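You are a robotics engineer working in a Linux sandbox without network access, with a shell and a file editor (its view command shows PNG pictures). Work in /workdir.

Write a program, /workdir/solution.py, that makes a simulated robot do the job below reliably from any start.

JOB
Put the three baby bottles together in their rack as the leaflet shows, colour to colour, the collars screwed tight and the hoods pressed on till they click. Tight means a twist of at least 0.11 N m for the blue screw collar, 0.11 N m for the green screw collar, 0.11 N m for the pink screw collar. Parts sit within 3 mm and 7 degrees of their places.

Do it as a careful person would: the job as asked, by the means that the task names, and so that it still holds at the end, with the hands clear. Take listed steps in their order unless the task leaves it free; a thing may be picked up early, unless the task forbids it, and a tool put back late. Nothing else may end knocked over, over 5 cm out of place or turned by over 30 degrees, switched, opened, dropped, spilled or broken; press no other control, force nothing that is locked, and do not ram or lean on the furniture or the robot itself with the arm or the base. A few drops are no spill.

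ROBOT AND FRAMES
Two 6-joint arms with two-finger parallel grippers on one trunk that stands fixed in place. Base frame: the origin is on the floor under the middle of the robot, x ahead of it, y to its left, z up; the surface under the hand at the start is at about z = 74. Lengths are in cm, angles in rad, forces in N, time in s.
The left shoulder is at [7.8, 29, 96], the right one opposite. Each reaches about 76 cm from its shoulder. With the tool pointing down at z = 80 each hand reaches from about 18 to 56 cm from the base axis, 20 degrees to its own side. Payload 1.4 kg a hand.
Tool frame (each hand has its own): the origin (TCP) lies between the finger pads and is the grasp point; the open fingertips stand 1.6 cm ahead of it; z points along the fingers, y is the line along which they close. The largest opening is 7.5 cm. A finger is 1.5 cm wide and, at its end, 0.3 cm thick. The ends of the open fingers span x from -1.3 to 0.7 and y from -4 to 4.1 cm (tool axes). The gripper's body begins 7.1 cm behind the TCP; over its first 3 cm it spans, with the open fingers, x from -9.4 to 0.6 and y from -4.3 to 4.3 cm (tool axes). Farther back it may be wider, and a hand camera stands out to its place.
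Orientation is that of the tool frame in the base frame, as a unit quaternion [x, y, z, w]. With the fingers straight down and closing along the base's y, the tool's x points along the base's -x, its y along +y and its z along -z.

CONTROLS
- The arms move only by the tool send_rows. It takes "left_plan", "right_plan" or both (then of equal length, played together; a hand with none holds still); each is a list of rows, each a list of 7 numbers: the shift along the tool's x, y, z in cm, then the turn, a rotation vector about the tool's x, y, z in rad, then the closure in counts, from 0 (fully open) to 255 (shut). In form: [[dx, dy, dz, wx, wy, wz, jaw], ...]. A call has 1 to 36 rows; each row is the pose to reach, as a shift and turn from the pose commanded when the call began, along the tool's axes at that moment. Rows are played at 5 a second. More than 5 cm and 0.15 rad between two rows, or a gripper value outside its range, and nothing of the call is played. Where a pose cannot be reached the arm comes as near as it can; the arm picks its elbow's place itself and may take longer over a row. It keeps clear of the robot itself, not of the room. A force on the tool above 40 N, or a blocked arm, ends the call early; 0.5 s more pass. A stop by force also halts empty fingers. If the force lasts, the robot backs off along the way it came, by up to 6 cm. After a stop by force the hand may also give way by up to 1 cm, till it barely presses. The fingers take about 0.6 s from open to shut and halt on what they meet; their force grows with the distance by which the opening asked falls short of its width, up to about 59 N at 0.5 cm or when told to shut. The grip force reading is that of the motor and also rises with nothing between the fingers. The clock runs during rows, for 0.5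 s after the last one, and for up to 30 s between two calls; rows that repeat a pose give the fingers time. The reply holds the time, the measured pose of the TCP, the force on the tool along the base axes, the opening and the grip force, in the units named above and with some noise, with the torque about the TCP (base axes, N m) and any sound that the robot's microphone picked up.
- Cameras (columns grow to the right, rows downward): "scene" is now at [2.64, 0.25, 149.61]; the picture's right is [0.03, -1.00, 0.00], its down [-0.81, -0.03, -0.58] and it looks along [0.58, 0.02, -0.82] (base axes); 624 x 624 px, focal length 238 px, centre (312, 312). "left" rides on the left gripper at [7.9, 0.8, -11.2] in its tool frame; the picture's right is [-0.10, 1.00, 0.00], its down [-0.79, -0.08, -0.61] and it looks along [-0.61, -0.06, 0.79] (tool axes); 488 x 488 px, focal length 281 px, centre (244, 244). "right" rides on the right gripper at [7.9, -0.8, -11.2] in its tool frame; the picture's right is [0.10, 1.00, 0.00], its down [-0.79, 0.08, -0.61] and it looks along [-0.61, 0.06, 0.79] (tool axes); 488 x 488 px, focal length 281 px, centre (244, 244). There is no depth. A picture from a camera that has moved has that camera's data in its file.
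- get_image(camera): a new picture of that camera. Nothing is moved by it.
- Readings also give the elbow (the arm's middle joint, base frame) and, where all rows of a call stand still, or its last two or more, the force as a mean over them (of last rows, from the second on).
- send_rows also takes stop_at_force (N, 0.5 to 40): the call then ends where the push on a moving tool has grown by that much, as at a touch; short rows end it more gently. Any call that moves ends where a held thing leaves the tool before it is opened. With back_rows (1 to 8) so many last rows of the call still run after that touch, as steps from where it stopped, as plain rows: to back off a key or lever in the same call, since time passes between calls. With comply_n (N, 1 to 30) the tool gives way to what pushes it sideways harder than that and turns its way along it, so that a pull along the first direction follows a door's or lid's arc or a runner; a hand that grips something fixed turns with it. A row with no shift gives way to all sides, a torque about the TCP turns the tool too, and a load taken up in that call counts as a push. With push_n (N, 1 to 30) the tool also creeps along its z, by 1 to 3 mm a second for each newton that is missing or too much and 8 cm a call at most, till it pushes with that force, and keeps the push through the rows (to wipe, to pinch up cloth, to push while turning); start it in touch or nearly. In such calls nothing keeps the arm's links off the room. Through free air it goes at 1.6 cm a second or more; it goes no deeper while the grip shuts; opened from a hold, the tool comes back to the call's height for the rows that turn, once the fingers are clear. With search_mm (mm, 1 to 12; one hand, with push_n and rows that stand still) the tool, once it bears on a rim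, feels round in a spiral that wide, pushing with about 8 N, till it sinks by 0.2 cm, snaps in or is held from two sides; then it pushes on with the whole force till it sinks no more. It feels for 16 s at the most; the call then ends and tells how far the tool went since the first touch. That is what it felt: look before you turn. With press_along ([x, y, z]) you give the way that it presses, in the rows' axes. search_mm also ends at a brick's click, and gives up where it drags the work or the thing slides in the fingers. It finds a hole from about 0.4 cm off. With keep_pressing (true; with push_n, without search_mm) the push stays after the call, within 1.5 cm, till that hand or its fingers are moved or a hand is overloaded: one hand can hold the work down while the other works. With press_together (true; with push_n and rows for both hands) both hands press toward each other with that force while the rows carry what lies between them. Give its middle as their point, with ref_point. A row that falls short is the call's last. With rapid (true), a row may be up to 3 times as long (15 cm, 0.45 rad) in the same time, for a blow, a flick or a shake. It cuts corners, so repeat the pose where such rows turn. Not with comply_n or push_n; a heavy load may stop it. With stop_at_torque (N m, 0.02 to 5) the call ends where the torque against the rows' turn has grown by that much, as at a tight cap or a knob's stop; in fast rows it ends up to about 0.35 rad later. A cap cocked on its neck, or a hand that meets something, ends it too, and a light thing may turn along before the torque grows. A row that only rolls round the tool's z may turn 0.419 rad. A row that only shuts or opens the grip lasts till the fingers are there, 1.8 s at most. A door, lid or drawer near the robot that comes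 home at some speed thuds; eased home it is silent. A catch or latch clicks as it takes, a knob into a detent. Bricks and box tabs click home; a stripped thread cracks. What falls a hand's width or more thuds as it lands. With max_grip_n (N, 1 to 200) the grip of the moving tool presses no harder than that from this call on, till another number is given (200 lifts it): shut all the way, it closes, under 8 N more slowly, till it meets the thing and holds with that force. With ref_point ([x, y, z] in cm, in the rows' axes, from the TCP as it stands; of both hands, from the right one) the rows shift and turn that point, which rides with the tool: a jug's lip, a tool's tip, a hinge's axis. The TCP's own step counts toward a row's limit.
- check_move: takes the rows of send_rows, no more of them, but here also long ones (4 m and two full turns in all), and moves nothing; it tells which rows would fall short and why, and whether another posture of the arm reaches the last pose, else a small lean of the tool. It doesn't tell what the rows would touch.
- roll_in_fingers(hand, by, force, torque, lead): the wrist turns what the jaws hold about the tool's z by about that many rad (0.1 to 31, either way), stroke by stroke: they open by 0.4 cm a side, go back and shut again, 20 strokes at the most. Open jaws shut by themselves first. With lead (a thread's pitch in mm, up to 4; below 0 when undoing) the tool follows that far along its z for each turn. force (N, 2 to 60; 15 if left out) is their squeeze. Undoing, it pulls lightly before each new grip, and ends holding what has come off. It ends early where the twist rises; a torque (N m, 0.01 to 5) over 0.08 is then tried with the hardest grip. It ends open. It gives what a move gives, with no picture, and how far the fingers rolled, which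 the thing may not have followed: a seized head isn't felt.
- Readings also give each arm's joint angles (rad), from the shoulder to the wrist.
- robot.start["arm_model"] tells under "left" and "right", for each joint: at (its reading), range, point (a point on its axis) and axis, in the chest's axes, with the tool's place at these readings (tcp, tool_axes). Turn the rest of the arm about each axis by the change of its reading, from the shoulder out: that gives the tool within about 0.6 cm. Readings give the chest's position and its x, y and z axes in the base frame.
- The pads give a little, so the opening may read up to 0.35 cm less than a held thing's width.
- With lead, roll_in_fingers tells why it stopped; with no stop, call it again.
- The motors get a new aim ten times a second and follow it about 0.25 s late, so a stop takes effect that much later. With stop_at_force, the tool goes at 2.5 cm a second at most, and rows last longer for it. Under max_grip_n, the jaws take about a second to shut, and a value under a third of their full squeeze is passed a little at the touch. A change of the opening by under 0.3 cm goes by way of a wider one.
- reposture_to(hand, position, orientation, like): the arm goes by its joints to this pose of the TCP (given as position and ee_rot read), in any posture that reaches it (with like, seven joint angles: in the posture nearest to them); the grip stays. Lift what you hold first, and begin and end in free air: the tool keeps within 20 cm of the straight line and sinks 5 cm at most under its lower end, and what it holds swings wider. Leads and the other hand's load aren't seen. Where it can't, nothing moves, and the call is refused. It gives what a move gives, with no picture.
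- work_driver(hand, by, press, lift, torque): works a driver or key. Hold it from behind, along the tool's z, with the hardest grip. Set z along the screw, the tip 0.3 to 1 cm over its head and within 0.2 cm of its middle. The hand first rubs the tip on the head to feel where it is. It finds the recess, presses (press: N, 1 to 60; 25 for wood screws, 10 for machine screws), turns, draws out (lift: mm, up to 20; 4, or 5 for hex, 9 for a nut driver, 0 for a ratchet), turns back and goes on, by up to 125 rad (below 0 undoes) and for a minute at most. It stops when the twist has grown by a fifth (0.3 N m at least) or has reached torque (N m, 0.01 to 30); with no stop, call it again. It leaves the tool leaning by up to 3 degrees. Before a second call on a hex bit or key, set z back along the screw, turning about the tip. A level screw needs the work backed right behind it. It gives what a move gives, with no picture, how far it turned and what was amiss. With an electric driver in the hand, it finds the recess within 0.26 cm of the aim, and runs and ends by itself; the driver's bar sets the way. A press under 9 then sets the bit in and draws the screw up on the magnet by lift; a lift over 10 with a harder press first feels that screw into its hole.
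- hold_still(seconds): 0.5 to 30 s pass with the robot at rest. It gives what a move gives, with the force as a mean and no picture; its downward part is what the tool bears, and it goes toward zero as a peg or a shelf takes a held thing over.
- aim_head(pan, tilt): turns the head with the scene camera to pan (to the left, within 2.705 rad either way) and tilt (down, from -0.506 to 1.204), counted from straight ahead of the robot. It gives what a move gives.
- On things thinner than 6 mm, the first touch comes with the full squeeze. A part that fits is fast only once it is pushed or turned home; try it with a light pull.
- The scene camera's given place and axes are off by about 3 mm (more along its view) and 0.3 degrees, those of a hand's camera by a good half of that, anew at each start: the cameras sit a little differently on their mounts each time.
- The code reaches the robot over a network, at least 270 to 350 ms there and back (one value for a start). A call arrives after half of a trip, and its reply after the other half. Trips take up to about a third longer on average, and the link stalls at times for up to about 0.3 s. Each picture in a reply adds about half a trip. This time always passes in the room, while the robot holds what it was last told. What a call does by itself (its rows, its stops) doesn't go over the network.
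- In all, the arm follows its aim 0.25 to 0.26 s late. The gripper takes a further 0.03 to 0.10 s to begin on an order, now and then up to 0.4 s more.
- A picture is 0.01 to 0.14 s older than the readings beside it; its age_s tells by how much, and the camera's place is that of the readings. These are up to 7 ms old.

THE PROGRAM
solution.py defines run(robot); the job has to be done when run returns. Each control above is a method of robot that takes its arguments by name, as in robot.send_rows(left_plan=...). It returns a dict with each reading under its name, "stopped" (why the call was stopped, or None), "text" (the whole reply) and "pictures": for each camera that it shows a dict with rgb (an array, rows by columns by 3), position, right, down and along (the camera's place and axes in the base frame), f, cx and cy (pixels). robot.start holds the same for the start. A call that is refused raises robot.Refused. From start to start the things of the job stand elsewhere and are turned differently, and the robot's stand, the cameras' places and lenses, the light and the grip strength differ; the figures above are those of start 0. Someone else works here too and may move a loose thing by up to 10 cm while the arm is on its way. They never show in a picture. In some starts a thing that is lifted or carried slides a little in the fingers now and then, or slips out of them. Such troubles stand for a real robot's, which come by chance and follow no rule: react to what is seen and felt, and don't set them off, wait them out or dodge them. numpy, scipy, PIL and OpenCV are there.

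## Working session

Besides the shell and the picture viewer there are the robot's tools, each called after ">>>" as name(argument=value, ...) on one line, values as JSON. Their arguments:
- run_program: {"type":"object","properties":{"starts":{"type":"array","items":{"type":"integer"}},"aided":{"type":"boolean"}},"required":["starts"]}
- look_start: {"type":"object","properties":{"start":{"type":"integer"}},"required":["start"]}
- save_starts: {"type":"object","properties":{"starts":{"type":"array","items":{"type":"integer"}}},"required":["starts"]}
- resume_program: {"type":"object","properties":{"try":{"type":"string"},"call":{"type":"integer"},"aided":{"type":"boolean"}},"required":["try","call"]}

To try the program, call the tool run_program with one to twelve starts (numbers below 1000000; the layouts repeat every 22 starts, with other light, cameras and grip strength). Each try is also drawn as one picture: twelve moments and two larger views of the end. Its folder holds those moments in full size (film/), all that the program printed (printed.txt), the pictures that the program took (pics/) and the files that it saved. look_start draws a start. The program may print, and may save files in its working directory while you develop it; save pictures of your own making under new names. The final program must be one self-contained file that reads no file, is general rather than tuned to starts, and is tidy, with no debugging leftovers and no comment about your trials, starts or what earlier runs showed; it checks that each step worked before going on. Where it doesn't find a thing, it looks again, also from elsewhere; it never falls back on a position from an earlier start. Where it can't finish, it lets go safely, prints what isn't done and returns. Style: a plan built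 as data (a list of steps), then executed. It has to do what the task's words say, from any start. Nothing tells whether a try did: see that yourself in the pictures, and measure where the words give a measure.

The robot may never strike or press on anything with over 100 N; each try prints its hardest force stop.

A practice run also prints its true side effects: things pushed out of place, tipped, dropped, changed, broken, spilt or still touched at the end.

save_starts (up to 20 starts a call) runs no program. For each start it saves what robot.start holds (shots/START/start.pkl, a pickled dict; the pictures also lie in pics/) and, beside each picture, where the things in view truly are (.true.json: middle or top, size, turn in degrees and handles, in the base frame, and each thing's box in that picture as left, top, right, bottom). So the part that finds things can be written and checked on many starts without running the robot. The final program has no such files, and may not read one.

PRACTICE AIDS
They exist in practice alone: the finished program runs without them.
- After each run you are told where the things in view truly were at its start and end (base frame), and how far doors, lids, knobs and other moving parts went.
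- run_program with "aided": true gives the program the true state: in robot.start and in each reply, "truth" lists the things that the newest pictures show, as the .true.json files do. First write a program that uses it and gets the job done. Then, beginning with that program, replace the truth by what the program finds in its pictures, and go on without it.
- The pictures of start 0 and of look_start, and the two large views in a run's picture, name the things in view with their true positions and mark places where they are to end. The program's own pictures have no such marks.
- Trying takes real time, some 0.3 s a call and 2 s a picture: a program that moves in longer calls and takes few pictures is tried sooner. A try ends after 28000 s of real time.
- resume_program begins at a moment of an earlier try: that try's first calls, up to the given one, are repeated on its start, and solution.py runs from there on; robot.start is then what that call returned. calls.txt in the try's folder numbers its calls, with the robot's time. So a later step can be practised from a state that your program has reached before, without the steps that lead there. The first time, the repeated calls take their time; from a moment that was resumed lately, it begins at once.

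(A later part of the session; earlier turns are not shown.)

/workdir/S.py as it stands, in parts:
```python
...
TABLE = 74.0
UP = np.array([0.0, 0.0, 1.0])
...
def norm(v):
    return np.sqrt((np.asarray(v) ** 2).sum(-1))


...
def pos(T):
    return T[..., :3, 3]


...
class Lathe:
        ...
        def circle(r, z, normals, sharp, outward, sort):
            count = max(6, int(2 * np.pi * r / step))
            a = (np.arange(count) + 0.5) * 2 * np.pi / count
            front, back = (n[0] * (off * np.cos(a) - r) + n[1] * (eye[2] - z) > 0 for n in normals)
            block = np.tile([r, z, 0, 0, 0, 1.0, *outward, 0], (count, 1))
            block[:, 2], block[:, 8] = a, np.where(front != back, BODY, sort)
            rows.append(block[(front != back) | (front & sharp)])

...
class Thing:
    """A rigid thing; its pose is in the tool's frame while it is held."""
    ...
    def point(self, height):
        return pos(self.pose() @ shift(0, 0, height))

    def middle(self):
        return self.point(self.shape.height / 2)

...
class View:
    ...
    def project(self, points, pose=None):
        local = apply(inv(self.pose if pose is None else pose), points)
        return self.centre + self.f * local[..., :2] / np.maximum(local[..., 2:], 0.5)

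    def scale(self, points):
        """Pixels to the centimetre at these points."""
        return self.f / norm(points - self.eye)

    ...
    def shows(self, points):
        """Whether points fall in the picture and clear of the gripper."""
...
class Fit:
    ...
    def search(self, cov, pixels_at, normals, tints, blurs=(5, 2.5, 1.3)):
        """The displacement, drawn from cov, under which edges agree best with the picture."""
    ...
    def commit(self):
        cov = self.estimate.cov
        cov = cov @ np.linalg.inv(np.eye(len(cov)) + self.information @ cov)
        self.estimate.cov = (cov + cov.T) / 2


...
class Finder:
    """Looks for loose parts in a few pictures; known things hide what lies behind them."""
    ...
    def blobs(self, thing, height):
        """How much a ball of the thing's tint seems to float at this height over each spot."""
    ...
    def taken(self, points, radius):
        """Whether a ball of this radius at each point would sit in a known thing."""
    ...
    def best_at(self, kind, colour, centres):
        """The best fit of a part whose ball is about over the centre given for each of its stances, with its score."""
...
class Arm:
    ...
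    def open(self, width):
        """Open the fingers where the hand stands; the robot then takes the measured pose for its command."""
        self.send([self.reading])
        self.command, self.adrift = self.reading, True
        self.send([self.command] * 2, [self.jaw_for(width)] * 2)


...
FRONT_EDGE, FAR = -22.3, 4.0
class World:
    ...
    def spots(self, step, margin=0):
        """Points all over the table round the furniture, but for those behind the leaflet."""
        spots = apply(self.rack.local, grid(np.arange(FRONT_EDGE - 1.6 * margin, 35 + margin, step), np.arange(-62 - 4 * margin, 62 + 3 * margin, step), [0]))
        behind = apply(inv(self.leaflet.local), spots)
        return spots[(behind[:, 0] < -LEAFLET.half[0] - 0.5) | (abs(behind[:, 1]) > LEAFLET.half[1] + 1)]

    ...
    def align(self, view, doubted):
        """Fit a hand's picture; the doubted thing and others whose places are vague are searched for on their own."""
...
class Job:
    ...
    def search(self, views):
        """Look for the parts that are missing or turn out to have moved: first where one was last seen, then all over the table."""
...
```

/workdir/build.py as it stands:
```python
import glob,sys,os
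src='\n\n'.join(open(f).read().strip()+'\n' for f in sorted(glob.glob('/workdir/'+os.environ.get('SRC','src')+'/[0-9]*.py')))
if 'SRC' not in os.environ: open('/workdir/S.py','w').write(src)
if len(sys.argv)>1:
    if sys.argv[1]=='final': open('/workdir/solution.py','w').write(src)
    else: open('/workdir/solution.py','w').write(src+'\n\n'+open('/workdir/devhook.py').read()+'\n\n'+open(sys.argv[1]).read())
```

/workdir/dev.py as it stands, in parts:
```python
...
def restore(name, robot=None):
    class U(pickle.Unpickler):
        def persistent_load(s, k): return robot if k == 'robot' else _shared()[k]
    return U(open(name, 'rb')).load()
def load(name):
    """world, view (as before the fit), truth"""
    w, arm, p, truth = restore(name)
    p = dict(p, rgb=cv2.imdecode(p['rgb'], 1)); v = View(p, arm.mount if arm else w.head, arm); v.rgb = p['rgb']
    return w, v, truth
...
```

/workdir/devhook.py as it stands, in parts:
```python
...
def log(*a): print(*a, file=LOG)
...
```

>>> run_program(starts=[94,72,116,138,160,182], aided=true)

```text
start 94: the program ran to its end; ended at 157 s after 75 calls; force stops 0; side effects: none; picture: runs/050_start94/film.png
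truly, at the start (base frame, cm): blue baby bottle middle [28.9, -0.3, 78.9], turned 140.0 degrees; vent tube middle [21.6, 25.0, 75.7], turned 132.0 degrees; vent insert middle [21.2, 35.5, 74.9], turned 146.0 degrees; bottle teat middle [42.8, -33.1, 77.1], turned 59.0 degrees; green baby bottle middle [49.8, 24.7, 79.7], turned 145.0 degrees; vent tube middle [26.1, 42.1, 75.7], turned -172.0 degrees; vent insert middle [34.8, 24.3, 75.7], turned -77.0 degrees; bottle teat middle [42.9, -40.6, 77.1], turned 152.0 degrees; pink baby bottle middle [32.1, 35.4, 79.7], turned 86.0 degrees; vent tube middle [35.4, 9.7, 75.3], turned -13.0 degrees; bottle teat middle [50.9, -8.0, 76.3], turned 89.0 degrees; blue screw collar middle [68.7, -42.2, 75.3], turned -5.0 degrees; blue teat hood middle [57.5, -32.4, 76.4], turned -46.0 degrees; green screw collar middle [30.9, -31.8, 76.1], turned 23.0 degrees; green teat hood middle [52.1, -48.0, 76.4], turned -87.0 degrees; pink screw collar middle [31.2, -10.5, 75.3], turned 105.0 degrees
truly, at the end (base frame, cm): blue baby bottle middle [41.2, 7.0, 79.7], turned 155.0 degrees; vent tube middle [28.4, 19.5, 76.1], turned 58.0 degrees; vent insert middle [21.2, 35.5, 74.9], turned 146.0 degrees; bottle teat middle [42.8, -33.1, 77.1], turned 59.0 degrees; green baby bottle middle [49.8, 24.7, 79.7], turned 145.0 degrees; vent tube middle [25.9, 42.0, 75.7], turned -171.0 degrees; vent insert middle [34.8, 24.3, 75.7], turned -77.0 degrees; bottle teat middle [42.9, -40.6, 77.1], turned 152.0 degrees; pink baby bottle middle [32.1, 35.4, 79.7], turned 86.0 degrees; vent tube middle [35.4, 9.7, 75.3], turned -13.0 degrees; bottle teat middle [50.9, -8.0, 76.3], turned 89.0 degrees; blue screw collar middle [68.7, -42.2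, 75.3], turned -5.0 degrees; blue teat hood middle [57.5, -32.4, 76.4], turned -46.0 degrees; green screw collar middle [30.9, -31.8, 76.1], turned 23.0 degrees; green teat hood middle [52.1, -48.0, 76.4], turned -87.0 degrees; pink screw collar middle [31.2, -10.5, 75.3], turned 105.0 degrees

start 72: the program ran to its end; ended at 212 s after 96 calls; force stops 0; side effects: none; picture: runs/050_start72/film.png
truly, at the start (base frame, cm): blue baby bottle middle [28.9, -0.3, 78.9], turned 140.0 degrees; vent tube middle [21.6, 25.0, 75.7], turned 132.0 degrees; vent insert middle [21.2, 35.5, 74.9], turned 146.0 degrees; bottle teat middle [42.8, -33.1, 77.1], turned 59.0 degrees; green baby bottle middle [49.8, 24.7, 79.7], turned 145.0 degrees; vent tube middle [26.1, 42.1, 75.7], turned -172.0 degrees; vent insert middle [34.8, 24.3, 75.7], turned -77.0 degrees; bottle teat middle [42.9, -40.6, 77.1], turned 152.0 degrees; pink baby bottle middle [32.1, 35.4, 79.7], turned 86.0 degrees; vent tube middle [35.4, 9.7, 75.3], turned -13.0 degrees; bottle teat middle [50.9, -8.1, 76.3], turned 89.0 degrees; blue screw collar middle [68.7, -42.3, 75.3], turned -5.0 degrees; blue teat hood middle [57.5, -32.4, 76.4], turned -46.0 degrees; green screw collar middle [30.9, -31.8, 76.1], turned 23.0 degrees; green teat hood middle [52.1, -48.0, 76.4], turned -87.0 degrees; pink screw collar middle [31.2, -10.5, 75.3], turned 105.0 degrees
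truly, at the end (base frame, cm): blue baby bottle middle [41.1, 7.1, 79.7], turned 159.0 degrees; vent tube middle [25.6, 12.0, 75.3], turned 58.0 degrees; vent insert middle [21.2, 35.5, 74.9], turned 146.0 degrees; bottle teat middle [42.8, -33.1, 77.1], turned 59.0 degrees; green baby bottle middle [49.8, 24.7, 79.7], turned 145.0 degrees; vent tube middle [25.9, 42.0, 75.7], turned -171.0 degrees; vent insert middle [34.8, 24.3, 75.7], turned -77.0 degrees; bottle teat middle [42.9, -40.6, 77.1], turned 152.0 degrees; pink baby bottle middle [32.1, 35.4, 79.7], turned 86.0 degrees; vent tube middle [35.4, 9.7, 75.3], turned -13.0 degrees; bottle teat middle [50.9, -8.1, 76.3], turned 89.0 degrees; blue screw collar middle [68.7, -42.3, 75.3], turned -5.0 degrees; blue teat hood middle [57.5, -32.4, 76.4], turned -46.0 degrees; green screw collar middle [30.9, -31.8, 76.1], turned 23.0 degrees; green teat hood middle [52.1, -48.0, 76.4], turned -87.0 degrees; pink screw collar middle [31.2, -10.5, 75.3], turned 105.0 degrees

start 116: the program ran to its end; ended at 173 s after 79 calls; force stops 0; side effects: none; picture: runs/050_start116/film.png
truly, at the start (base frame, cm): blue baby bottle middle [28.9, -0.3, 78.9], turned 140.0 degrees; vent tube middle [21.6, 25.0, 75.7], turned 132.0 degrees; vent insert middle [21.2, 35.5, 74.9], turned 146.0 degrees; bottle teat middle [42.8, -33.1, 77.1], turned 59.0 degrees; vent tube middle [26.1, 42.1, 75.7], turned -172.0 degrees; vent insert middle [34.8, 24.3, 75.7], turned -77.0 degrees; bottle teat middle [42.9, -40.6, 77.1], turned 152.0 degrees; pink baby bottle middle [32.1, 35.4, 79.7], turned 86.0 degrees; vent tube middle [35.4, 9.7, 75.3], turned -13.0 degrees; bottle teat middle [50.9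, -8.1, 76.3], turned 89.0 degrees; blue screw collar middle [68.7, -42.3, 75.3], turned -5.0 degrees; blue teat hood middle [57.5, -32.4, 76.4], turned -46.0 degrees; green screw collar middle [30.9, -31.8, 76.1], turned 23.0 degrees; green teat hood middle [52.1, -48.0, 76.4], turned -87.0 degrees; pink screw collar middle [31.2, -10.5, 75.3], turned 105.0 degrees; pink teat hood middle [24.7, -40.7, 77.2], turned -69.0 degrees
truly, at the end (base frame, cm): blue baby bottle middle [41.1, 7.1, 79.7], turned 164.0 degrees; vent tube middle [21.6, 25.0, 75.7], turned 132.0 degrees; vent insert middle [21.2, 35.5, 74.9], turned 146.0 degrees; bottle teat middle [42.8, -33.1, 77.1], turned 59.0 degrees; green baby bottle middle [49.8, 24.7, 79.7], turned 145.0 degrees; vent tube middle [26.1, 42.1, 75.7], turned -172.0 degrees; vent insert middle [34.8, 24.3, 75.7], turned -77.0 degrees; bottle teat middle [42.9, -40.6, 77.1], turned 152.0 degrees; pink baby bottle middle [32.1, 35.4, 79.7], turned 86.0 degrees; vent tube middle [35.4, 9.7, 75.3], turned -13.0 degrees; bottle teat middle [50.9, -8.1, 76.3], turned 89.0 degrees; blue screw collar middle [68.7, -42.3, 75.3], turned -5.0 degrees; blue teat hood middle [57.5, -32.4, 76.4], turned -46.0 degrees; green screw collar middle [30.9, -31.8, 76.1], turned 23.0 degrees; green teat hood middle [52.1, -48.0, 76.4], turned -87.0 degrees; pink screw collar middle [31.2, -10.5, 75.3], turned 105.0 degrees

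start 138: the program ran to its end; ended at 202 s after 95 calls; force stops 0; side effects: none; picture: runs/050_start138/film.png
truly, at the start (base frame, cm): blue baby bottle middle [28.9, -0.3, 78.9], turned 140.0 degrees; vent tube middle [21.6, 25.0, 75.7], turned 132.0 degrees; vent insert middle [21.2, 35.5, 74.9], turned 146.0 degrees; bottle teat middle [42.8, -33.1, 77.1], turned 59.0 degrees; vent tube middle [26.1, 42.1, 75.7], turned -172.0 degrees; vent insert middle [34.8, 24.3, 75.7], turned -77.0 degrees; bottle teat middle [42.9, -40.6, 77.1], turned 152.0 degrees; pink baby bottle middle [32.1, 35.4, 79.7], turned 86.0 degrees; vent tube middle [35.4, 9.7, 75.3], turned -13.0 degrees; bottle teat middle [50.9, -8.1, 76.3], turned 89.0 degrees; blue screw collar middle [68.7, -42.3, 75.3], turned -5.0 degrees; blue teat hood middle [57.5, -32.4, 76.4], turned -46.0 degrees; green screw collar middle [30.9, -31.8, 76.1], turned 23.0 degrees; green teat hood middle [52.1, -48.0, 76.4], turned -87.0 degrees; pink screw collar middle [31.2, -10.5, 75.3], turned 105.0 degrees; pink teat hood middle [24.7, -40.7, 77.2], turned -69.0 degrees
truly, at the end (base frame, cm): blue baby bottle middle [41.1, 7.1, 79.7], turned 171.0 degrees; vent tube middle [25.6, 12.6, 75.3], turned 57.0 degrees; vent insert middle [21.2, 35.5, 74.9], turned 146.0 degrees; bottle teat middle [42.8, -33.1, 77.1], turned 59.0 degrees; green baby bottle middle [49.8, 24.7, 79.7], turned 145.0 degrees; vent tube middle [26.1, 42.1, 75.7], turned -172.0 degrees; vent insert middle [34.8, 24.3, 75.7], turned -77.0 degrees; bottle teat middle [42.9, -40.6, 77.1], turned 152.0 degrees; pink baby bottle middle [32.1, 35.4, 79.7], turned 86.0 degrees; vent tube middle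 [35.4, 9.7, 75.3], turned -13.0 degrees; bottle teat middle [50.9, -8.1, 76.3], turned 89.0 degrees; blue screw collar middle [68.7, -42.3, 75.3], turned -5.0 degrees; blue teat hood middle [57.5, -32.4, 76.4], turned -46.0 degrees; green screw collar middle [30.9, -31.8, 76.1], turned 23.0 degrees; green teat hood middle [52.1, -48.0, 76.4], turned -87.0 degrees; pink screw collar middle [31.2, -10.5, 75.3], turned 105.0 degrees

start 160: the program ran to its end; ended at 204 s after 96 calls; force stops 0; side effects: none; picture: runs/050_start160/film.png
truly, at the start (base frame, cm): blue baby bottle middle [28.9, -0.3, 78.9], turned 140.0 degrees; vent tube middle [21.6, 25.0, 75.7], turned 132.0 degrees; vent insert middle [21.2, 35.5, 74.9], turned 146.0 degrees; bottle teat middle [42.8, -33.1, 77.1], turned 59.0 degrees; green baby bottle middle [49.8, 24.7, 79.7], turned 145.0 degrees; vent tube middle [26.1, 42.1, 75.7], turned -172.0 degrees; vent insert middle [34.8, 24.3, 75.7], turned -77.0 degrees; bottle teat middle [42.9, -40.6, 77.1], turned 152.0 degrees; pink baby bottle middle [32.1, 35.4, 79.7], turned 86.0 degrees; vent tube middle [35.4, 9.7, 75.3], turned -13.0 degrees; vent insert middle [36.7, 41.5, 74.9], turned 180.0 degrees; bottle teat middle [50.9, -8.1, 76.3], turned 89.0 degrees; blue screw collar middle [68.7, -42.3, 75.3], turned -5.0 degrees; blue teat hood middle [57.5, -32.4, 76.4], turned -46.0 degrees; green screw collar middle [30.9, -31.8, 76.1], turned 23.0 degrees; green teat hood middle [52.1, -48.0, 76.4], turned -87.0 degrees
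truly, at the end (base frame, cm): blue baby bottle middle [41.1, 7.1, 79.7], turned 158.0 degrees; vent tube middle [25.1, 11.3, 75.3], turned 50.0 degrees; vent insert middle [21.2, 35.5, 74.9], turned 146.0 degrees; bottle teat middle [42.8, -33.1, 77.1], turned 59.0 degrees; green baby bottle middle [49.8, 24.7, 79.7], turned 145.0 degrees; vent tube middle [26.1, 42.1, 75.7], turned -172.0 degrees; vent insert middle [34.8, 24.3, 75.7], turned -77.0 degrees; bottle teat middle [42.9, -40.6, 77.1], turned 152.0 degrees; pink baby bottle middle [32.1, 35.4, 79.7], turned 86.0 degrees; vent tube middle [35.4, 9.7, 75.3], turned -13.0 degrees; bottle teat middle [50.9, -8.1, 76.3], turned 89.0 degrees; blue screw collar middle [68.7, -42.3, 75.3], turned -5.0 degrees; blue teat hood middle [57.5, -32.4, 76.4], turned -46.0 degrees; green screw collar middle [30.9, -31.8, 76.1], turned 23.0 degrees; green teat hood middle [52.1, -48.0, 76.4], turned -87.0 degrees; pink screw collar middle [31.2, -10.5, 75.3], turned 105.0 degrees

start 182: the program ran to its end; ended at 150 s after 72 calls; force stops 0; side effects: none; picture: runs/050_start182/film.png
truly, at the start (base frame, cm): blue baby bottle middle [28.9, -0.3, 78.9], turned 140.0 degrees; vent tube middle [21.6, 25.0, 75.7], turned 132.0 degrees; vent insert middle [21.2, 35.5, 74.9], turned 146.0 degrees; bottle teat middle [42.8, -33.1, 77.1], turned 59.0 degrees; green baby bottle middle [49.8, 24.7, 79.7], turned 145.0 degrees; vent tube middle [26.1, 42.1, 75.7], turned -172.0 degrees; vent insert middle [34.8, 24.3, 75.7], turned -77.0 degrees; bottle teat middle [42.9, -40.6, 77.1], turned 152.0 degrees; pink baby bottle middle [32.1, 35.4, 79.7], turned 86.0 degrees; vent tube middle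 [35.4, 9.7, 75.3], turned -13.0 degrees; bottle teat middle [50.9, -8.1, 76.3], turned 89.0 degrees; blue screw collar middle [68.7, -42.3, 75.3], turned -5.0 degrees; blue teat hood middle [57.5, -32.4, 76.4], turned -46.0 degrees; green screw collar middle [30.9, -31.8, 76.1], turned 23.0 degrees; green teat hood middle [52.1, -48.0, 76.4], turned -87.0 degrees; pink screw collar middle [31.2, -10.5, 75.3], turned 105.0 degrees
truly, at the end (base frame, cm): blue baby bottle middle [41.3, 6.9, 79.7], turned 156.0 degrees; vent tube middle [25.5, 12.7, 75.3], turned 56.0 degrees; vent insert middle [21.2, 35.5, 74.9], turned 146.0 degrees; bottle teat middle [42.8, -33.1, 77.1], turned 59.0 degrees; green baby bottle middle [49.8, 24.7, 79.7], turned 145.0 degrees; vent tube middle [25.9, 42.0, 75.7], turned -171.0 degrees; vent insert middle [34.8, 24.3, 75.7], turned -77.0 degrees; bottle teat middle [42.9, -40.6, 77.1], turned 152.0 degrees; pink baby bottle middle [32.1, 35.4, 79.7], turned 86.0 degrees; vent tube middle [35.4, 9.7, 75.3], turned -13.0 degrees; bottle teat middle [50.9, -8.1, 76.3], turned 89.0 degrees; blue screw collar middle [68.7, -42.3, 75.3], turned -5.0 degrees; blue teat hood middle [57.5, -32.4, 76.4], turned -46.0 degrees; green screw collar middle [30.9, -31.8, 76.1], turned 23.0 degrees; green teat hood middle [52.1, -48.0, 76.4], turned -87.0 degrees; pink screw collar middle [31.2, -10.5, 75.3], turned 105.0 degrees
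```

```bash
cd /workdir; for d in runs/050*; do echo $d; grep -E "^(PICK tube|TROUBLE|SET_DOWN)|closed|!!" $d/log.txt | head -4 | cut -c1-130; done
```

```text
runs/050_start116
  #58 closed 4.9 35.5
runs/050_start138
PICK tube [22.04 25.2  75.67] t84 left lean -84 w0.82 d2.8 final False fall 0.05 rest [34.32 17.24 75.23] t79
  #56 closed 0.67 40.8
SET_DOWN tube [22.54 25.22 79.91] t84 left lean -84 w0.77 d2.8 final False fall 0.05 rest [29.79  9.76 74.43] t79
  #73 closed 4.98 35.7
runs/050_start160
PICK tube [22.24 24.71 75.71] t85 left lean -84 w0.82 d2.8 final False fall 0.05 rest [29.86  9.36 74.43] t79
  #57 closed 0.69 31.8
SET_DOWN tube [22.76 24.63 79.79] t85 left lean -84 w0.79 d2.8 final False fall 0.05 rest [29.87  9.36 74.43] t79
  #72 closed 4.94 35.6
runs/050_start182
PICK tube [21.6  25.38 75.68] t85 left lean -84 w0.82 d2.8 final False fall 0.05 rest [29.37  9.9  74.43] t79
  #34 closed 0.67 35.0
SET_DOWN tube [22.16 25.24 79.77] t84 left lean -84 w0.77 d2.8 final False fall 0.05 rest [29.4   9.86 74.43] t79
  #49 closed 4.99 35.1
runs/050_start72
PICK tube [21.43 25.05 75.7 ] t85 left lean -84 w0.82 d2.8 final False fall 0.05 rest [29.23  9.69 74.43] t79
  #56 closed 0.68 36.5
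SET_DOWN tube [22.09 24.96 79.7 ] t84 left lean -85 w0.78 d2.8 final False fall 0.05 rest [29.23  9.69 74.43] t79
  #73 closed 4.96 35.8
runs/050_start94
PICK tube [21.07 24.85 75.7 ] t85 left lean -84 w0.82 d2.8 final False fall 0.05 rest [32.06 16.93 75.23] t79
  #34 closed 0.68 36.3
SET_DOWN tube [21.67 24.78 79.8 ] t83 left lean -84 w0.78 d2.8 final False fall 0.05 rest [32.04 16.94 75.23] t79
  #51 closed 4.98 35.4
```

```bash
cd /workdir && grep -E "^FOUND" runs/050_start116/log.txt | tr ']' '\n' | grep -A1 -E "tube|MISS" | tr '\n' ' ' | cut -c1-400; echo; python3 - <<'E'
import glob,re,collections
R=collections.defaultdict(list)
for f in sorted(glob.glob('runs/04[237]_*/log.txt')):
    cur=None
    for l in open(f):
        if l.startswith('PICK'):cur=l
        m=re.search(r'#(\d+) closed ([\d.]+) ([\d.]+)',l)
        if m and cur:
            if 'PICK tube' in cur:R[re.search(r' w([\d.]+)',cur).group(1)].append((float(m.group(3)),float(m.group(2))))
            cur=None
for k,v in R.items():print(k,len(v),sorted(v)[:3],sorted(v)[len(v)//2],sorted(v)[-5:])
E
grep -l crack runs/*/log.txt | head; grep -h -B1 -A2 crack runs/*/log.txt | cut -c1-140 | head -12
```

```text
t0 tube[36 10 t78 tube[27 43 t84 MISSING {('tube', None): 1} 

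4.02 114 [(16.9, 3.76), (17.0, 3.74), (17.0, 3.8)] (18.7, 3.77) [(20.6, 3.72), (20.6, 3.73), (20.7, 3.71), (20.7, 3.74), (20.7, 3.76)]
0.82 14 [(10.1, 0.01), (11.8, 0.0), (32.1, 0.66)] (41.7, 0.66) [(42.9, 0.68), (43.1, 0.68), (43.6, 0.68), (44.7, 0.67), (45.2, 0.68)]
runs/030_start25/log.txt
runs/030_start33/log.txt
runs/030_start36/log.txt
  #132 closed 3.47 44.3
  #133 t=232.1 !!  heard: crack
  #133 t=232.1 l 5r at [45.46 33.97 81.11] miss [-0.1  -0.04 -0.06] dq [ 0 -6 12 -9  0 -1] F [-0.4 -1.5 -4. ] T [ 0.03 -0.06  0.  ] w 3.32
   second guess tube 0.65 -> kept
--
  #370 t=558.4 l 5r at [37.25 11.94 77.25] miss [ 0.05  0.07 -0.06] dq [ 3 -1  5 -8  0 -1] F [1.3 0.2 3.5] T [ 0.05  0.07 -0.08] w 5.89
  #371 t=560.2 !!  heard: crack
  #371 closed 3.44 42.6
  #372 t=562.2 l 5r at [37.36 11.8  81.27] miss [ 0.16 -0.09  0.08] dq [ 0  0 -3 -2 -1  3] F [ 0.5  0.8 -3.8] T [-0.07 -0.06  0.03] w 3.31
--
  #146 t=267.4 l 5r at [54.8  35.19 76.41] miss [-0.05  0.01  0.06] dq [ 1 -3  2  1  1  0] F [-7.2 -1.9  3. ] T [-0.01  0.13  0.06] w 5.9
  #147 t=269.4 !!  heard: crack
```

```bash
cd /workdir && cat src/45_find.py
```

```text
# ---------------------------------------------------------------------------
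# Finding the furniture and the loose parts in pictures.
# ---------------------------------------------------------------------------

RING_PITCH, POST_PITCH = 9.3, 9.5

# The ways in which a part can rest: the tilt of its axis (degrees) and how unlikely that is.
STANCES = {
    "bottle": [(0, 0), (90, 0.02), (180, 0.05)],
    "tube": [(78.5, 0), (180, 0.05)],
    "insert": [(0, 0), (180, 0.01), (74, 0.035), (90, 0.055)],
    "teat": [(0, 0), (106, 0.04)],
    "collar": [(0, 0), (180, 0.04), (90, 0.04)],
    "hood": [(0, 0), (180, 0.07), (90, 0.06)],
}


def find_flat(view, thing, span, turn_span=0.1):
    """Slide and turn a piece of furniture, within these spans, to where the picture shows it best."""
    for blur, step, turn in ((2.5, 1.0, 0.07), (1.3, 0.4, 0.025), (0.7, 0.15, 0.008)):
        points, tangents, tints = view.outline(thing, spacing=3)
        normals = view.normals(apply(thing.local, points), tangents @ axes(thing.local).T)[1]
        steps, turns = (size * np.arange(-round(limit / size), round(limit / size) + 1) for size, limit in ((step, span), (turn, turn_span)))
        poses = displaced(thing.local, grid(steps, steps, [0], [0], [0], turns))
        scores = np.concatenate([view.agreement(view.project(apply(part, points)), normals, tints, blur).mean(1)
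                                 for part in np.array_split(poses, 1 + len(poses) // 400)])
        thing.local, span, turn_span = poses[scores.argmax()], 2 * step, turn
    return scores.max()


def floor_under(points, furniture):
    """The height of the table, or of the board or plate on it, under each point."""
    floor = np.full(points.shape[:-1], TABLE)
    for thing in furniture:
        inside = (abs(apply(inv(thing.local), points)[..., :2]) < thing.shape.half[:2]).all(-1)
        floor[inside] = TABLE + thing.shape.height
    return floor


def rested(shape, poses, furniture):
    """The poses, raised or lowered till the shape just touches the floor."""
    points = apply(poses, np.vstack([shape.rims, shape.skin]))
    return shift(0, 0, (floor_under(points, furniture) - points[..., 2]).max(-1)) @ poses


def on_the_level(shape, poses, furniture):
    feet = apply(poses, shape.rims[::3])
    return np.ptp(floor_under(feet + 0.4 * unit(feet - feet.mean(-2, keepdims=True)), furniture), axis=-1) == 0


def settled(kind, poses, furniture):
    """The poses as the floor would have them: clear of any step, a part takes one of its stances."""
    shape, stances, axis = SHAPES[kind], rad([tilt for tilt, _ in STANCES[kind]]), poses[..., :3, 2]
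    centre, tilt = shift(0, 0, shape.ball[0]), angle_between(axis, UP)
    turn = (stances[abs(tilt[..., None] - stances).argmin(-1)] - tilt) * on_the_level(shape, poses, furniture)
    moves = np.concatenate([0 * axis, unit(np.cross(UP, axis)) * turn[..., None]], -1)
    return rested(shape, displaced(poses @ centre, moves) @ inv(centre), furniture)


def stance_poses(kind):
    """Every resting attitude of a part, with its ball at the origin, and how unlikely each is."""
    rows = np.array([(heading, rad(tilt), odds) for tilt, odds in STANCES[kind]
                     for heading in np.linspace(0, 2 * np.pi, 24 if 0 < tilt < 180 else 1, endpoint=False)])
    return rot(2, rows[:, 0]) @ rot(1, rows[:, 1]) @ shift(0, 0, -SHAPES[kind].ball[0]), rows[:, 2]


class Finder:
    """Looks for loose parts in a few pictures; known things hide what lies behind them."""

    def __init__(self, views, furniture, known, spots):
        self.views, self.furniture, self.known = views, furniture, list(known)
        self.spots = spots + UP * (floor_under(spots, furniture) - spots[:, 2])[:, None]
        self.random = np.random.default_rng(0)

    def blobs(self, thing, height):
        """How much a ball of the thing's tint seems to float at this height over each spot."""
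        centres, tints = self.spots + height * UP, thing.pieces[0].tints
        tint = tints[BAND if thing.shape.band else BODY]
        turns = np.linspace(0, 2 * np.pi, 12, endpoint=False)
        normals = np.stack([np.cos(turns), np.sin(turns)], 1)
        total, weights = np.zeros(len(centres)), np.full(len(centres), 2.0)
        for view in self.views:
            shown = np.flatnonzero(view.shows(centres))
            if len(shown):
                scale, pixels = view.scale(centres[shown]), view.project(centres[shown])[:, None]
                rim = thing.shape.ball[1] * scale[:, None, None] * normals
                like = likeness(unlikeness(view.blurred(2.5)[1], tint), tint).astype("f4")
                filled = sum(share * view.sample(like, pixels + part * rim) for part, share in ((0.45, 0.35), (0.8, 0.35), (1.4, -0.7)))
                rimmed = view.agreement(pixels + rim, normals, tints[BODY], view.blur_for(centres[shown].mean(0), 0.2 * thing.shape.ball[1]))
                total[shown] += np.minimum(scale, 8) * (filled * (1 if thing.shape.band else 0.5) + rimmed).mean(1)
                weights[shown] += np.minimum(scale, 8)
        return total / weights

    def witnesses(self, point):
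        """The pictures that show a point best."""
        around = point + grid([-2, 2], [-2, 2], [0])
        worth = [(view.shows(around) & ~view.hidden(around, self.known)).mean() ** 2 * min(view.scale(point), 10) for view in self.views]
        return [self.views[k] for k in np.argsort(worth)[::-1][:3] if worth[k] >= 0.2 * max(worth)]

    def scores(self, thing, poses, views, length, slide=0):
        """The mean agreement of the thing's edges at each of some poses close to its own; from close by, a small part is looked at more sharply."""
        total, count = np.zeros(len(poses)), 12.0
        for view in views:
            points, tangents, tints = view.outline(thing, self.known, 3.0 if length < 0.3 else 4.5)
            if len(points):
                normals = view.normals(apply(thing.local, points), tangents @ axes(thing.local).T)[1]
                slides = grid(*[np.arange(-slide, slide + 1)] * 2) * 0.08 * view.scale(thing.middle())
                pixels = view.project(apply(poses, points)) + slides[:, None, None]
                weights = np.where(tints.any(1), 1, 0.5)
                blur = view.blur_for(thing.middle(), length * min(1, 5.5 * thing.shape.ball[1] ** 2 / view.scale(thing.middle())))
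                total += (view.agreement(pixels, normals, tints, blur) @ weights).max(0)
                count += weights.sum()
        return total / count

    def polish(self, thing, views):
        """Shift and tilt a thing on the floor till it fits best; it prefers to lie low."""
        centre = shift(0, 0, thing.shape.ball[0])
        for size, length in ((1, 0.35), (0.6, 0.35), (0.5, 0.18), (0.25, 0.18)):
            moves = self.random.normal(size=(90, 6)) * size * [0.4, 0.4, 0, 0.12, 0.12, 0.1] * np.minimum(np.arange(90), 1)[:, None]
            moves[::2, 3:5] = 0
            poses = settled(thing.kind, displaced(thing.local @ centre, moves) @ inv(centre), self.furniture)
            thing.local = poses[(self.scores(thing, poses, views, length) - 0.12 * pos(poses @ centre)[:, 2]).argmax()]
        return self.score(thing, views)

    def score(self, thing, views):
        return self.scores(thing, thing.local[None], views, 0.15, slide=3)[0]

    def taken(self, points, radius):
        """Whether a ball of this radius at each point would sit in a known thing."""
        taken = np.zeros(points.shape[:-1], bool)
        for thing in self.known:
            for piece in thing.pieces:
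                if isinstance(piece.shape, Lathe):
                    height, size = piece.shape.ball or (2.0, piece.shape.radius)
                    local = apply(inv(thing.pose() @ piece.offset), points.reshape(-1, 3)).reshape(points.shape)
                    taken |= (norm(local - height * UP) < 0.7 * (size + radius)) | piece.shape.holds(local)
        return taken

    def best_at(self, kind, colour, centres):
        """The best fit of a part whose ball is about over the centre given for each of its stances, with its score."""
        views, trials = self.witnesses(centres.mean(0) + 2 * UP), []
        for attitude, odds, centre in zip(*stance_poses(kind), centres):
            thing = Thing(kind, rested(SHAPES[kind], shift(centre) @ attitude, self.furniture), colour)
            poses = shift(grid(*[np.arange(-2, 3) * 0.2 * thing.shape.ball[1]] * 2, [0])) @ thing.local
            scores = self.scores(thing, poses, views, 0.35)
            thing.local = poses[scores.argmax()]
            trials.append((scores.max() - odds, odds, thing))
        trials = sorted(trials, key=lambda trial: -trial[0])[:4]
        return max(((self.polish(thing, views) - odds, thing) for score, odds, thing in trials if score >= trials[0][0] - 0.08),
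                   key=lambda trial: trial[0])

    def band_fits(self, thing):
        """Whether the thing's band, if it has one, shows the thing's own colour."""
        if not thing.shape.band:
            return True
        points, tint = apply(thing.local, Lathe.circles([(thing.shape.radius + 0.02, np.mean(thing.shape.band))], 0.4)), np.zeros(2)
        for view in self.witnesses(thing.middle()):
            tint += (view.shows(points) & ~view.hidden(points, self.known + [thing])) @ view.sample(view.tones, view.project(points))[:, 1:]
        return thing.colour == max(COLOURS, key=lambda colour: unit(np.array(TINTS[colour])) @ tint)

    def find(self, kind, colour, count=1, least=0.36):
        """Up to count parts of one sort."""
        probe, trials = Thing(kind, np.eye(4), colour), []
        heights = np.round(-apply(stance_poses(kind)[0], probe.shape.rims)[..., 2].min(1) * 2) / 2
        maps = {height: self.blobs(probe, height) * ~self.taken(self.spots + height * UP, probe.shape.ball[1]) for height in set(heights)}
        best = np.max(list(maps.values()), 0)
        for _ in range(12 + 8 * count):
            if best.max() < 0.05 or sum(score > 0.55 for score, _ in trials) >= count:
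                break
            near = np.flatnonzero(norm((self.spots - self.spots[best.argmax()])[:, :2]) < 2.5)
            best[near] = 0
            score, thing = self.best_at(kind, colour, self.spots[[near[maps[height][near].argmax()] for height in heights]])
            if 0.3 < score < 0.5:
                second = self.best_at(kind, colour, np.tile(thing.point(thing.shape.ball[0]) * [1, 1, 0] + TABLE * UP, (len(heights), 1)))
                score, thing = max((score, thing), second, key=lambda trial: trial[0])
            ball = thing.point(thing.shape.ball[0])
            rivals = [trial for trial in trials if norm(trial[1].point(thing.shape.ball[0]) - ball) < 1.5 * thing.shape.ball[1]
                      or norm(trial[1].middle() - thing.middle()) < 2]
            free = norm((self.spots - ball)[:, :2]).min() < 1 and not self.taken(ball, thing.shape.ball[1])
            if score > max([least] + [rival for rival, _ in rivals]) and free and self.band_fits(thing):
                trials = [trial for trial in trials if trial not in rivals] + [(score, thing)]
        trials.sort(key=lambda trial: -trial[0])
        self.known += [thing for _, thing in trials[:count]]
        return [thing for _, thing in trials[:count]]
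```

```bash
cd /workdir && cat tmp/sv3.py | head -40; cat src/30_view.py | sed -n 1,200p
```

```text
from sv import *
out=[]
for s in all_starts():
    w,views,U=get(s)
    for u in U:
        if 'insert' in u['name']:
            known=[Thing(kind_of(x['name']),true_pose(x),next((c for c in COLOURS if c in x['name']),None)) for x in U if kind_of(x['name']) in ('collar','hood')]
            F=Finder(views,w.furniture,w.things+known,w.spots(3))
            sc,th=F.best_at('insert',None,np.tile(np.r_[u['centre'][:2],TABLE],(len(stance_poses('insert')[0]),1)))
            got=np.degrees(angle_between(th.local[:3,2],UP))
            out.append(sc)
            if abs(got-u['tilt'])>20: print(s,u['centre'],u['tilt'],round(got),round(sc,2))
print(len(out),np.percentile(out,[0,5,50]))
# ---------------------------------------------------------------------------
# Pictures, and one Gaussian estimate of all poses that they correct.
# ---------------------------------------------------------------------------

BLURS = (5, 2.5, 1.3, 0.7)


def likeness(distance, tint):
    return 1 / (1 + (distance / (0.06 + 0.3 * norm(tint))) ** 2)


def unlikeness(colours, tints):
    """How far colours (a tint and its glare) lie from tints; glare bleaches the pale teats."""
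    pale = norm(tints - TINTS["teat"]) < 0.01
    return norm(colours[..., :2] - tints.astype("f4")) * (1 - 0.75 * pale * colours[..., 2])


def camera_pose(picture):
    u, _, vt = np.linalg.svd(np.array([picture["right"], picture["down"], picture["along"]]).T)
    pose = shift(picture["position"])
    pose[:3, :3] = u @ vt
    return pose


class Estimate:
    """The joint covariance of everything that can be nudged."""

    def __init__(self):
        self.blocks, self.cov = {}, np.zeros((0, 0))

    def reset(self, item, cov):
        """Forget what was known of item."""
        if item not in self.blocks:
            self.blocks[item] = slice(len(self.cov), len(self.cov) + len(cov))
            self.cov = np.pad(self.cov, (0, len(cov)))
        self.loosen(item, cov, keep=0.0)

    def loosen(self, item, cov, keep=1.0):
        block = self.blocks[item]
        self.cov[block] *= np.reshape(keep, (-1, 1))
        self.cov[:, block] *= keep
        self.cov[block, block] += (np.diag(np.square(cov)) if np.ndim(cov) == 1 else cov) + 1e-10 * np.eye(len(cov))

    def of(self, item):
        return self.cov[self.blocks[item], self.blocks[item]]

    def nudge(self, d):
        for item, block in self.blocks.items():
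            item.nudge(d[block])


class Mount:
    """How a camera sits off its given place, in its own axes, and the tint that it gives to grey."""

    def __init__(self):
        self.offset, self.grey = np.eye(4), None

    def nudge(self, d):
        self.offset = displaced(self.offset, d)


class View:
    """One picture. With an arm it is that hand's, and follows the estimate of the hand's pose."""

    def __init__(self, picture, mount, arm=None):
        self.mount, self.arm, self.held = mount, arm, arm and arm.held
        self.given = arm.camera if arm else camera_pose(picture)
        if arm:
            self.q, self.width = arm.q.copy(), arm.width
        self.f, self.centre, self.size = picture["f"], np.array([picture["cx"], picture["cy"]]) - 0.5, len(picture["rgb"])
        r, g, b = np.moveaxis(np.log(cv2.GaussianBlur(picture["rgb"].astype("f4"), (0, 0), 0.6) + 12), -1, 0)
        self.tones = np.dstack([(r + g + b) / 3, 1.5 * (r - g), 1.2 * ((r + g) / 2 - b)])
        self.glare, self.blurs = np.clip((np.exp(b) - 207) / 30, 0, 1), {}
        self.locate()
        self.cover = np.zeros((self.size, self.size), "u1")
        if arm:
            self.mask_gripper()
        self.balance()

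    def balance(self):
        """Take the camera's colour cast, as seen on the table, out of the tones."""
        if self.mount.grey is None:
            points = grid(np.arange(25, 75, 0.7), np.arange(-55, 55, 0.7), [TABLE])
            tints, grey = self.sample(self.tones, self.project(points[self.shows(points)]))[:, 1:], np.array([0.06, 0.13])
            for reach in (0.3, 0.15, 0.08, 0.05):
                grey = np.median(tints[norm(tints - grey) < max(reach, np.percentile(norm(tints - grey), 5))], 0)
            self.mount.grey = grey
        self.tones[..., 1:] -= self.mount.grey

    def locate(self):
        self.tool = self.arm.tool(self.q) if self.arm else np.eye(4)
        self.pose = self.tool @ self.given @ self.mount.offset
        self.eye = pos(self.pose)

    def mask_gripper(self):
        """Mark the fingers with 1 and the gripper's body with 2."""
        body = grid([-9.7, 0.7], [-4.6, 4.6], [-5.4, -9.5])
        for value, hull in [(1, half) for half in np.split(finger_points(FINGER_HULL, self.width), 2)] + [(2, body)]:
            hull = cv2.convexHull(np.round(self.project(apply(self.tool, hull))).astype("i4"))
            cv2.fillConvexPoly(self.cover, hull, value)
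            cv2.polylines(self.cover, [hull], True, value, 9)
        self.cover[int(0.82 * self.size):, int(0.15 * self.size):int(0.85 * self.size)] = 2

    def project(self, points, pose=None):
        local = apply(inv(self.pose if pose is None else pose), points)
        return self.centre + self.f * local[..., :2] / np.maximum(local[..., 2:], 0.5)

    def scale(self, points):
        """Pixels to the centimetre at these points."""
        return self.f / norm(points - self.eye)

    def blur_for(self, point, length):
        return BLURS[abs(np.log(np.array(BLURS) / (length * self.scale(point)))).argmin()]

    def sample(self, image, pixels):
        flat = pixels.reshape(-1, pixels.shape[-2], 2).astype("f4")
        return cv2.remap(image, flat, None, cv2.INTER_LINEAR, borderMode=cv2.BORDER_REPLICATE).reshape(pixels.shape[:-1] + image.shape[2:])

    def shows(self, points):
        """Whether points fall in the picture and clear of the gripper."""
        pixels = self.project(points)
        inside = ((pixels > 3) & (pixels < self.size - 4)).all(-1) & ((points - self.eye) @ self.pose[:3, 2] > 2)
        column, row = np.moveaxis(np.clip(pixels + 0.5, 0, self.size - 1).astype(int), -1, 0)
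        cover = self.cover[row, column]
        if self.arm:
            between = abs((points - pos(self.tool)) @ self.tool[:3, 1]) < self.width / 2 + 0.3 * (self.held is not None)
            cover = np.where((cover == 1) & between, 0, cover)
        return inside & (cover == 0)

    def normals(self, points, tangents):
        pixels = self.project(points)
        return pixels, unit(self.project(points + 0.01 * tangents) - pixels)[..., ::-1] * [1, -1]

    def find_edges(self, pixels, normals, tints, reach):
        """Distance along each normal to the likeliest edge in the picture, and that edge's strength."""
        steps = np.arange(-reach - 2.5, reach + 2.6, 0.5)
        line, side = pixels[:, None] + normals[:, None] * steps[:, None], normals[:, None, ::-1] * [-1, 1]
        tones = sum(self.sample(self.tones, line + k * side) for k in (-1, 0, 1)) / 3
        unlike = norm(tones[..., 1:] - tints[:, None])
        sense = np.tanh((unlike[:, 8:] - unlike[:, :-8]) / 0.06) * tints.any(1)[:, None]
        slope = norm(tones[:, 2:] - tones[:, :-2]) + 1e-6
        left, inner, right = slope[:, 2:-4], slope[:, 3:-3], slope[:, 4:-2]
        score = ((inner >= left) & (inner > right)) * np.sqrt(np.minimum(inner, 0.2)) * np.exp(-0.5 * (steps[4:-4] / (0.8 * reach)) ** 2) * (1 + 0.5 * sense)
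        best, each = score.argmax(1) + 3, np.arange(len(score))
        # Tones are logarithms, which pulls an edge toward its dark side; its place is taken from plain brightness.
        before, top, after = ((np.log(slope) + tones[:, 1:-1, 0])[each, best + k] for k in (-2, 0, 2))
        offset = np.clip(0.5 * (after - before) / np.maximum(2 * top - before - after, 0.15), -0.8, 0.8)
        return steps[best + 1] + offset, slope[each, best] * (score.max(1) > 0)

    def blurred(self, blur):
        """The direction of the edges round each pixel, as a doubled angle, and the colour there."""
        if blur not in self.blurs:
            dx, dy = (cv2.Sobel(self.tones, -1, k, 1 - k) / 8 for k in (1, 0))
            xx, xy, yy = (dx * dx).sum(2), (dx * dy).sum(2), (dy * dy).sum(2)
            field = np.dstack([xx - yy, 2 * xy]) / (xx + yy + 0.03 ** 2)[..., None]
            self.blurs[blur] = cv2.GaussianBlur(field, (0, 0), blur), cv2.GaussianBlur(np.dstack([self.tones[..., 1:], self.glare]), (0, 0), 0.5 * blur)
        return self.blurs[blur]

    def agreement(self, pixels, normals, tints, blur):
        """How well edges lie on the picture's edges, with their own tint on the inner side."""
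        field, colours = self.blurred(blur)
        found = self.sample(field, pixels)
        nx, ny = normals[..., 0], normals[..., 1]
        aligned = (nx * nx - ny * ny) * found[..., 0] + 2 * nx * ny * found[..., 1]
        outside, inside = (unlikeness(self.sample(colours, pixels + way * (0.5 + blur) * normals), tints) for way in (1, -1))
        tinted = np.maximum(np.tanh((outside - inside) / 0.06), -1.0 * (norm(tints) > 0.2)) * likeness(inside, tints)
        return np.where(tints.any(-1), 0.6 * (aligned + tinted), aligned) * ((pixels > 0) & (pixels < self.size)).all(-1)

    def hidden(self, points, things):
        hidden = np.zeros(len(points), bool)
        for thing in things:
            for piece in thing.pieces:
                if isinstance(piece.shape, Lathe):
                    back = inv(thing.pose() @ piece.offset)
                    local, eye = apply(back, points), apply(back, self.eye[None])[0]
                    sight = unit(eye - local)
                    near = norm(piece.shape.middle - local) ** 2 - ((piece.shape.middle - local) * sight).sum(1) ** 2 < piece.shape.reach ** 2
                    if near.any():
                        hidden[near] |= piece.shape.hides(local[near], eye)
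        return hidden

    def outline(self, thing, others=(), spacing=4.0):
        """Points and tangents, in the thing's own frame, and tints of the edges that this picture should show."""
        pose, found = thing.pose(), [np.zeros((0, 8))]
        for piece in thing.pieces:
            shape, eye = piece.shape, apply(inv(pose @ piece.offset), self.eye[None])[0]
            far = norm(eye - shape.middle)
            if far < shape.reach or angle_between((shape.middle - eye) @ axes(pose).T, self.pose[:3, 2]) < 0.9 + shape.reach / far:
                points, tangents, sorts = shape.edges(eye, spacing * far / self.f)
                found.append(np.c_[points + pos(piece.offset), tangents, piece.tints[sorts]])
        found = np.vstack(found)
        found = found[self.shows(apply(pose, found[:, :3]))]
        found = found[~self.hidden(apply(pose, found[:, :3]), [other for other in others if other is not thing or len(thing.pieces) > 1])]
        cells = np.round(self.project(apply(pose, found[:, :3])) / (0.6 * spacing)) @ [1, 1000]
        found = found[np.sort(np.unique(cells, return_index=True)[1])]
        return found[:, :3], found[:, 3:6], found[:, 6:]
```

```bash
cd /workdir && cat tmp/sv.py | head -40; cat tmp/svall.sh; cat > tmp/t15.py <<'E'
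from dev import *
for r in ('050_start116','050_start72','050_start138','050_start160','050_start94'):
    fs=sorted(glob.glob(f'/workdir/runs/{r}/snap/*.pkl'));views=[]
    for f in fs[:11]:
        w,v,truth=load(f)
        if v.arm: w.align(v,None).commit()
        views.append(v)
    job,step=restore(sorted(glob.glob(f'/workdir/runs/{r}/step*.pkl'))[1]);w=job.world
    known=[t for t in w.things if not(t.kind=='tube' and t.middle()[0]<24)]
    F=Finder(views,w.furniture,known,w.spots(0.6))
    probe=Thing('tube',np.eye(4));b=F.blobs(probe,2.0)*~F.taken(F.spots+2*UP,1.8)
    ball=np.array([19.4,22.6]);near=norm(F.spots[:,:2]-ball)<1.5
    best=b.copy();rank=[]
    for k in range(40):
        p=F.spots[best.argmax()];rank.append(norm(p[:2]-ball)<2.5);best[norm((F.spots-p)[:,:2])<2.5]=0
    sc,th=F.best_at('tube',None,np.tile(np.r_[ball,TABLE],(25,1)))
    print(r,'blob',b[near].max().round(3),F.spots[near][b[near].argmax()],'rank',np.flatnonzero(rank)[:2],'max',b.max().round(3),'score',round(sc,2),th.middle(),th.local[:3,2],'seen in',[round(v.scale(th.middle())) for v in views if v.shows(th.point(7.3)[None])[0]], 'edge',pos(w.rack.local)[0]+FRONT_EDGE)
E
cd tmp; python3 t15.py
```

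```text
from dev import *
import time
def get(s):
    w,pics,U=restore(f'/workdir/data/sv/{s}.pkl'); views=[]
    for p,arm,m in pics:
        rgb=cv2.imdecode(p['rgb'],1); v=View(dict(p,rgb=rgb),m,arm); v.rgb=rgb; views.append(v)
    return w,views,U
def all_starts(): return sorted(int(os.path.basename(f)[:-4]) for f in glob.glob('/workdir/data/sv/*.pkl'))
def do(s):
    w,views,U=get(s); t0=time.time(); F=Finder(views,w.furniture,w.things,w.spots(0.6)); found=[]
    for (k,c),n in PARTS.items(): found+=F.find(k,c,n,0.42)
    out=[];used=set()
    for t in found:
        m=[(i,u) for i,u in enumerate(U) if kind_of(u['name'])==t.kind and norm(t.middle()-u['centre'])<2.2]
        F.known.remove(t); sc=F.score(t,F.witnesses(t.middle())); F.known.append(t)
        tilt=np.degrees(angle_between(t.local[:3,2],UP))
        if not m and t.colour=='pink' and t.kind!='bottle' and sc>0.55: continue
        if not m: out.append(f'FALSE? {t}{t.middle()[:2].round()} t{tilt:.0f} s{sc:.2f}')
        else:
            used.add(m[0][0]);u=m[0][1]
            if abs(tilt-u['tilt'])>20 or (t.kind!='bottle' and u['tilt']>20 and u['tilt']<160 and angle_between(t.local[:3,2],true_pose(u)[:3,2])>0.4): out.append(f'pose {t}{t.middle()[:2].round()} t{tilt:.0f}/{u["tilt"]}')
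            elif sc<0.48: out.append(f'weak {t} {sc:.2f}')
    out+=[f"MISSED {u['name']}{u['centre']} t{u['tilt']}" for i,u in enumerate(U) if i not in used]
    print(s,f'{len(found)}/{len(U)} {time.time()-t0:.0f}s',*out,sep=' | ',flush=True)
if __name__=='__main__':
    for s in ([int(a) for a in sys.argv[2:]] or all_starts())[int(sys.argv[1])::2]: do(s)
cd /workdir; python3 build.py; cd tmp; (python3 sv.py 0 $@ > a.txt 2>&1 & python3 sv.py 1 $@ > b.txt 2>&1; wait); sort -n a.txt b.txt | cut -c1-330
050_start116 blob 0.352 [20.19 23.06 74.  ] rank [0] max 0.352 score 0.4 [22.09 25.48 75.67] [-0.67 -0.73  0.11] seen in [4] edge 19.431548358246307
050_start72 blob 0.338 [19.66 22.28 74.  ] rank [0] max 0.338 score 0.37 [21.44 25.12 75.71] [-0.68 -0.72  0.09] seen in [3, 5] edge 19.029183267516505
050_start138 blob 0.366 [19.66 22.38 74.  ] rank [0] max 0.366 score 0.21 [21.35 25.47 75.32] [-0.5  -0.84  0.2 ] seen in [3] edge 19.524924009513295
050_start160 blob 0.377 [20.28 22.55 74.  ] rank [0] max 0.377 score 0.28 [22.24 24.51 75.79] [-0.66 -0.75  0.06] seen in [3] edge 19.662322739061363
050_start94 blob 0.357 [18.89 22.07 74.  ] rank [0] max 0.357 score 0.45 [21.11 24.89 75.67] [-0.66 -0.74  0.1 ] seen in [3, 5] edge 18.754331788311784
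```

```bash
cd /workdir && ls runs/050_start116/snap/*.jpg | head -24 | xargs -n1 basename | tr '\n' ' '; cat > tmp/t16.py <<'E'
from dev import *
fs=sorted(glob.glob(f'/workdir/runs/050_start116/snap/*.pkl'));ims=[]
for k in (0,1,2,11,12,15):
    w,v,t=load(fs[k]);im=v.rgb[...,::-1].copy();p=v.project(np.array([[19.8,22.9,76.]]))[0].astype(int);cv2.circle(im,tuple(p.tolist()),22,(0,0,255),1)
    ims.append(cv2.resize(im,(488,488)))
cv2.imwrite('v.jpg',np.vstack([np.hstack(ims[:3]),np.hstack(ims[3:])]))
E
cd tmp; python3 t16.py
```

```text
0006.jpg 0008.jpg 0010.jpg 0012.jpg 0014.jpg 0016.jpg 0019.jpg 0021.jpg 0023.jpg 0025.jpg 0027.jpg 0030.jpg 0032.jpg 0034.jpg 0036.jpg 0038.jpg 0041.jpg 0043.jpg 0045.jpg 0047.jpg 0049.jpg 0052.jpg 0054.jpg 0060.jpg 
```

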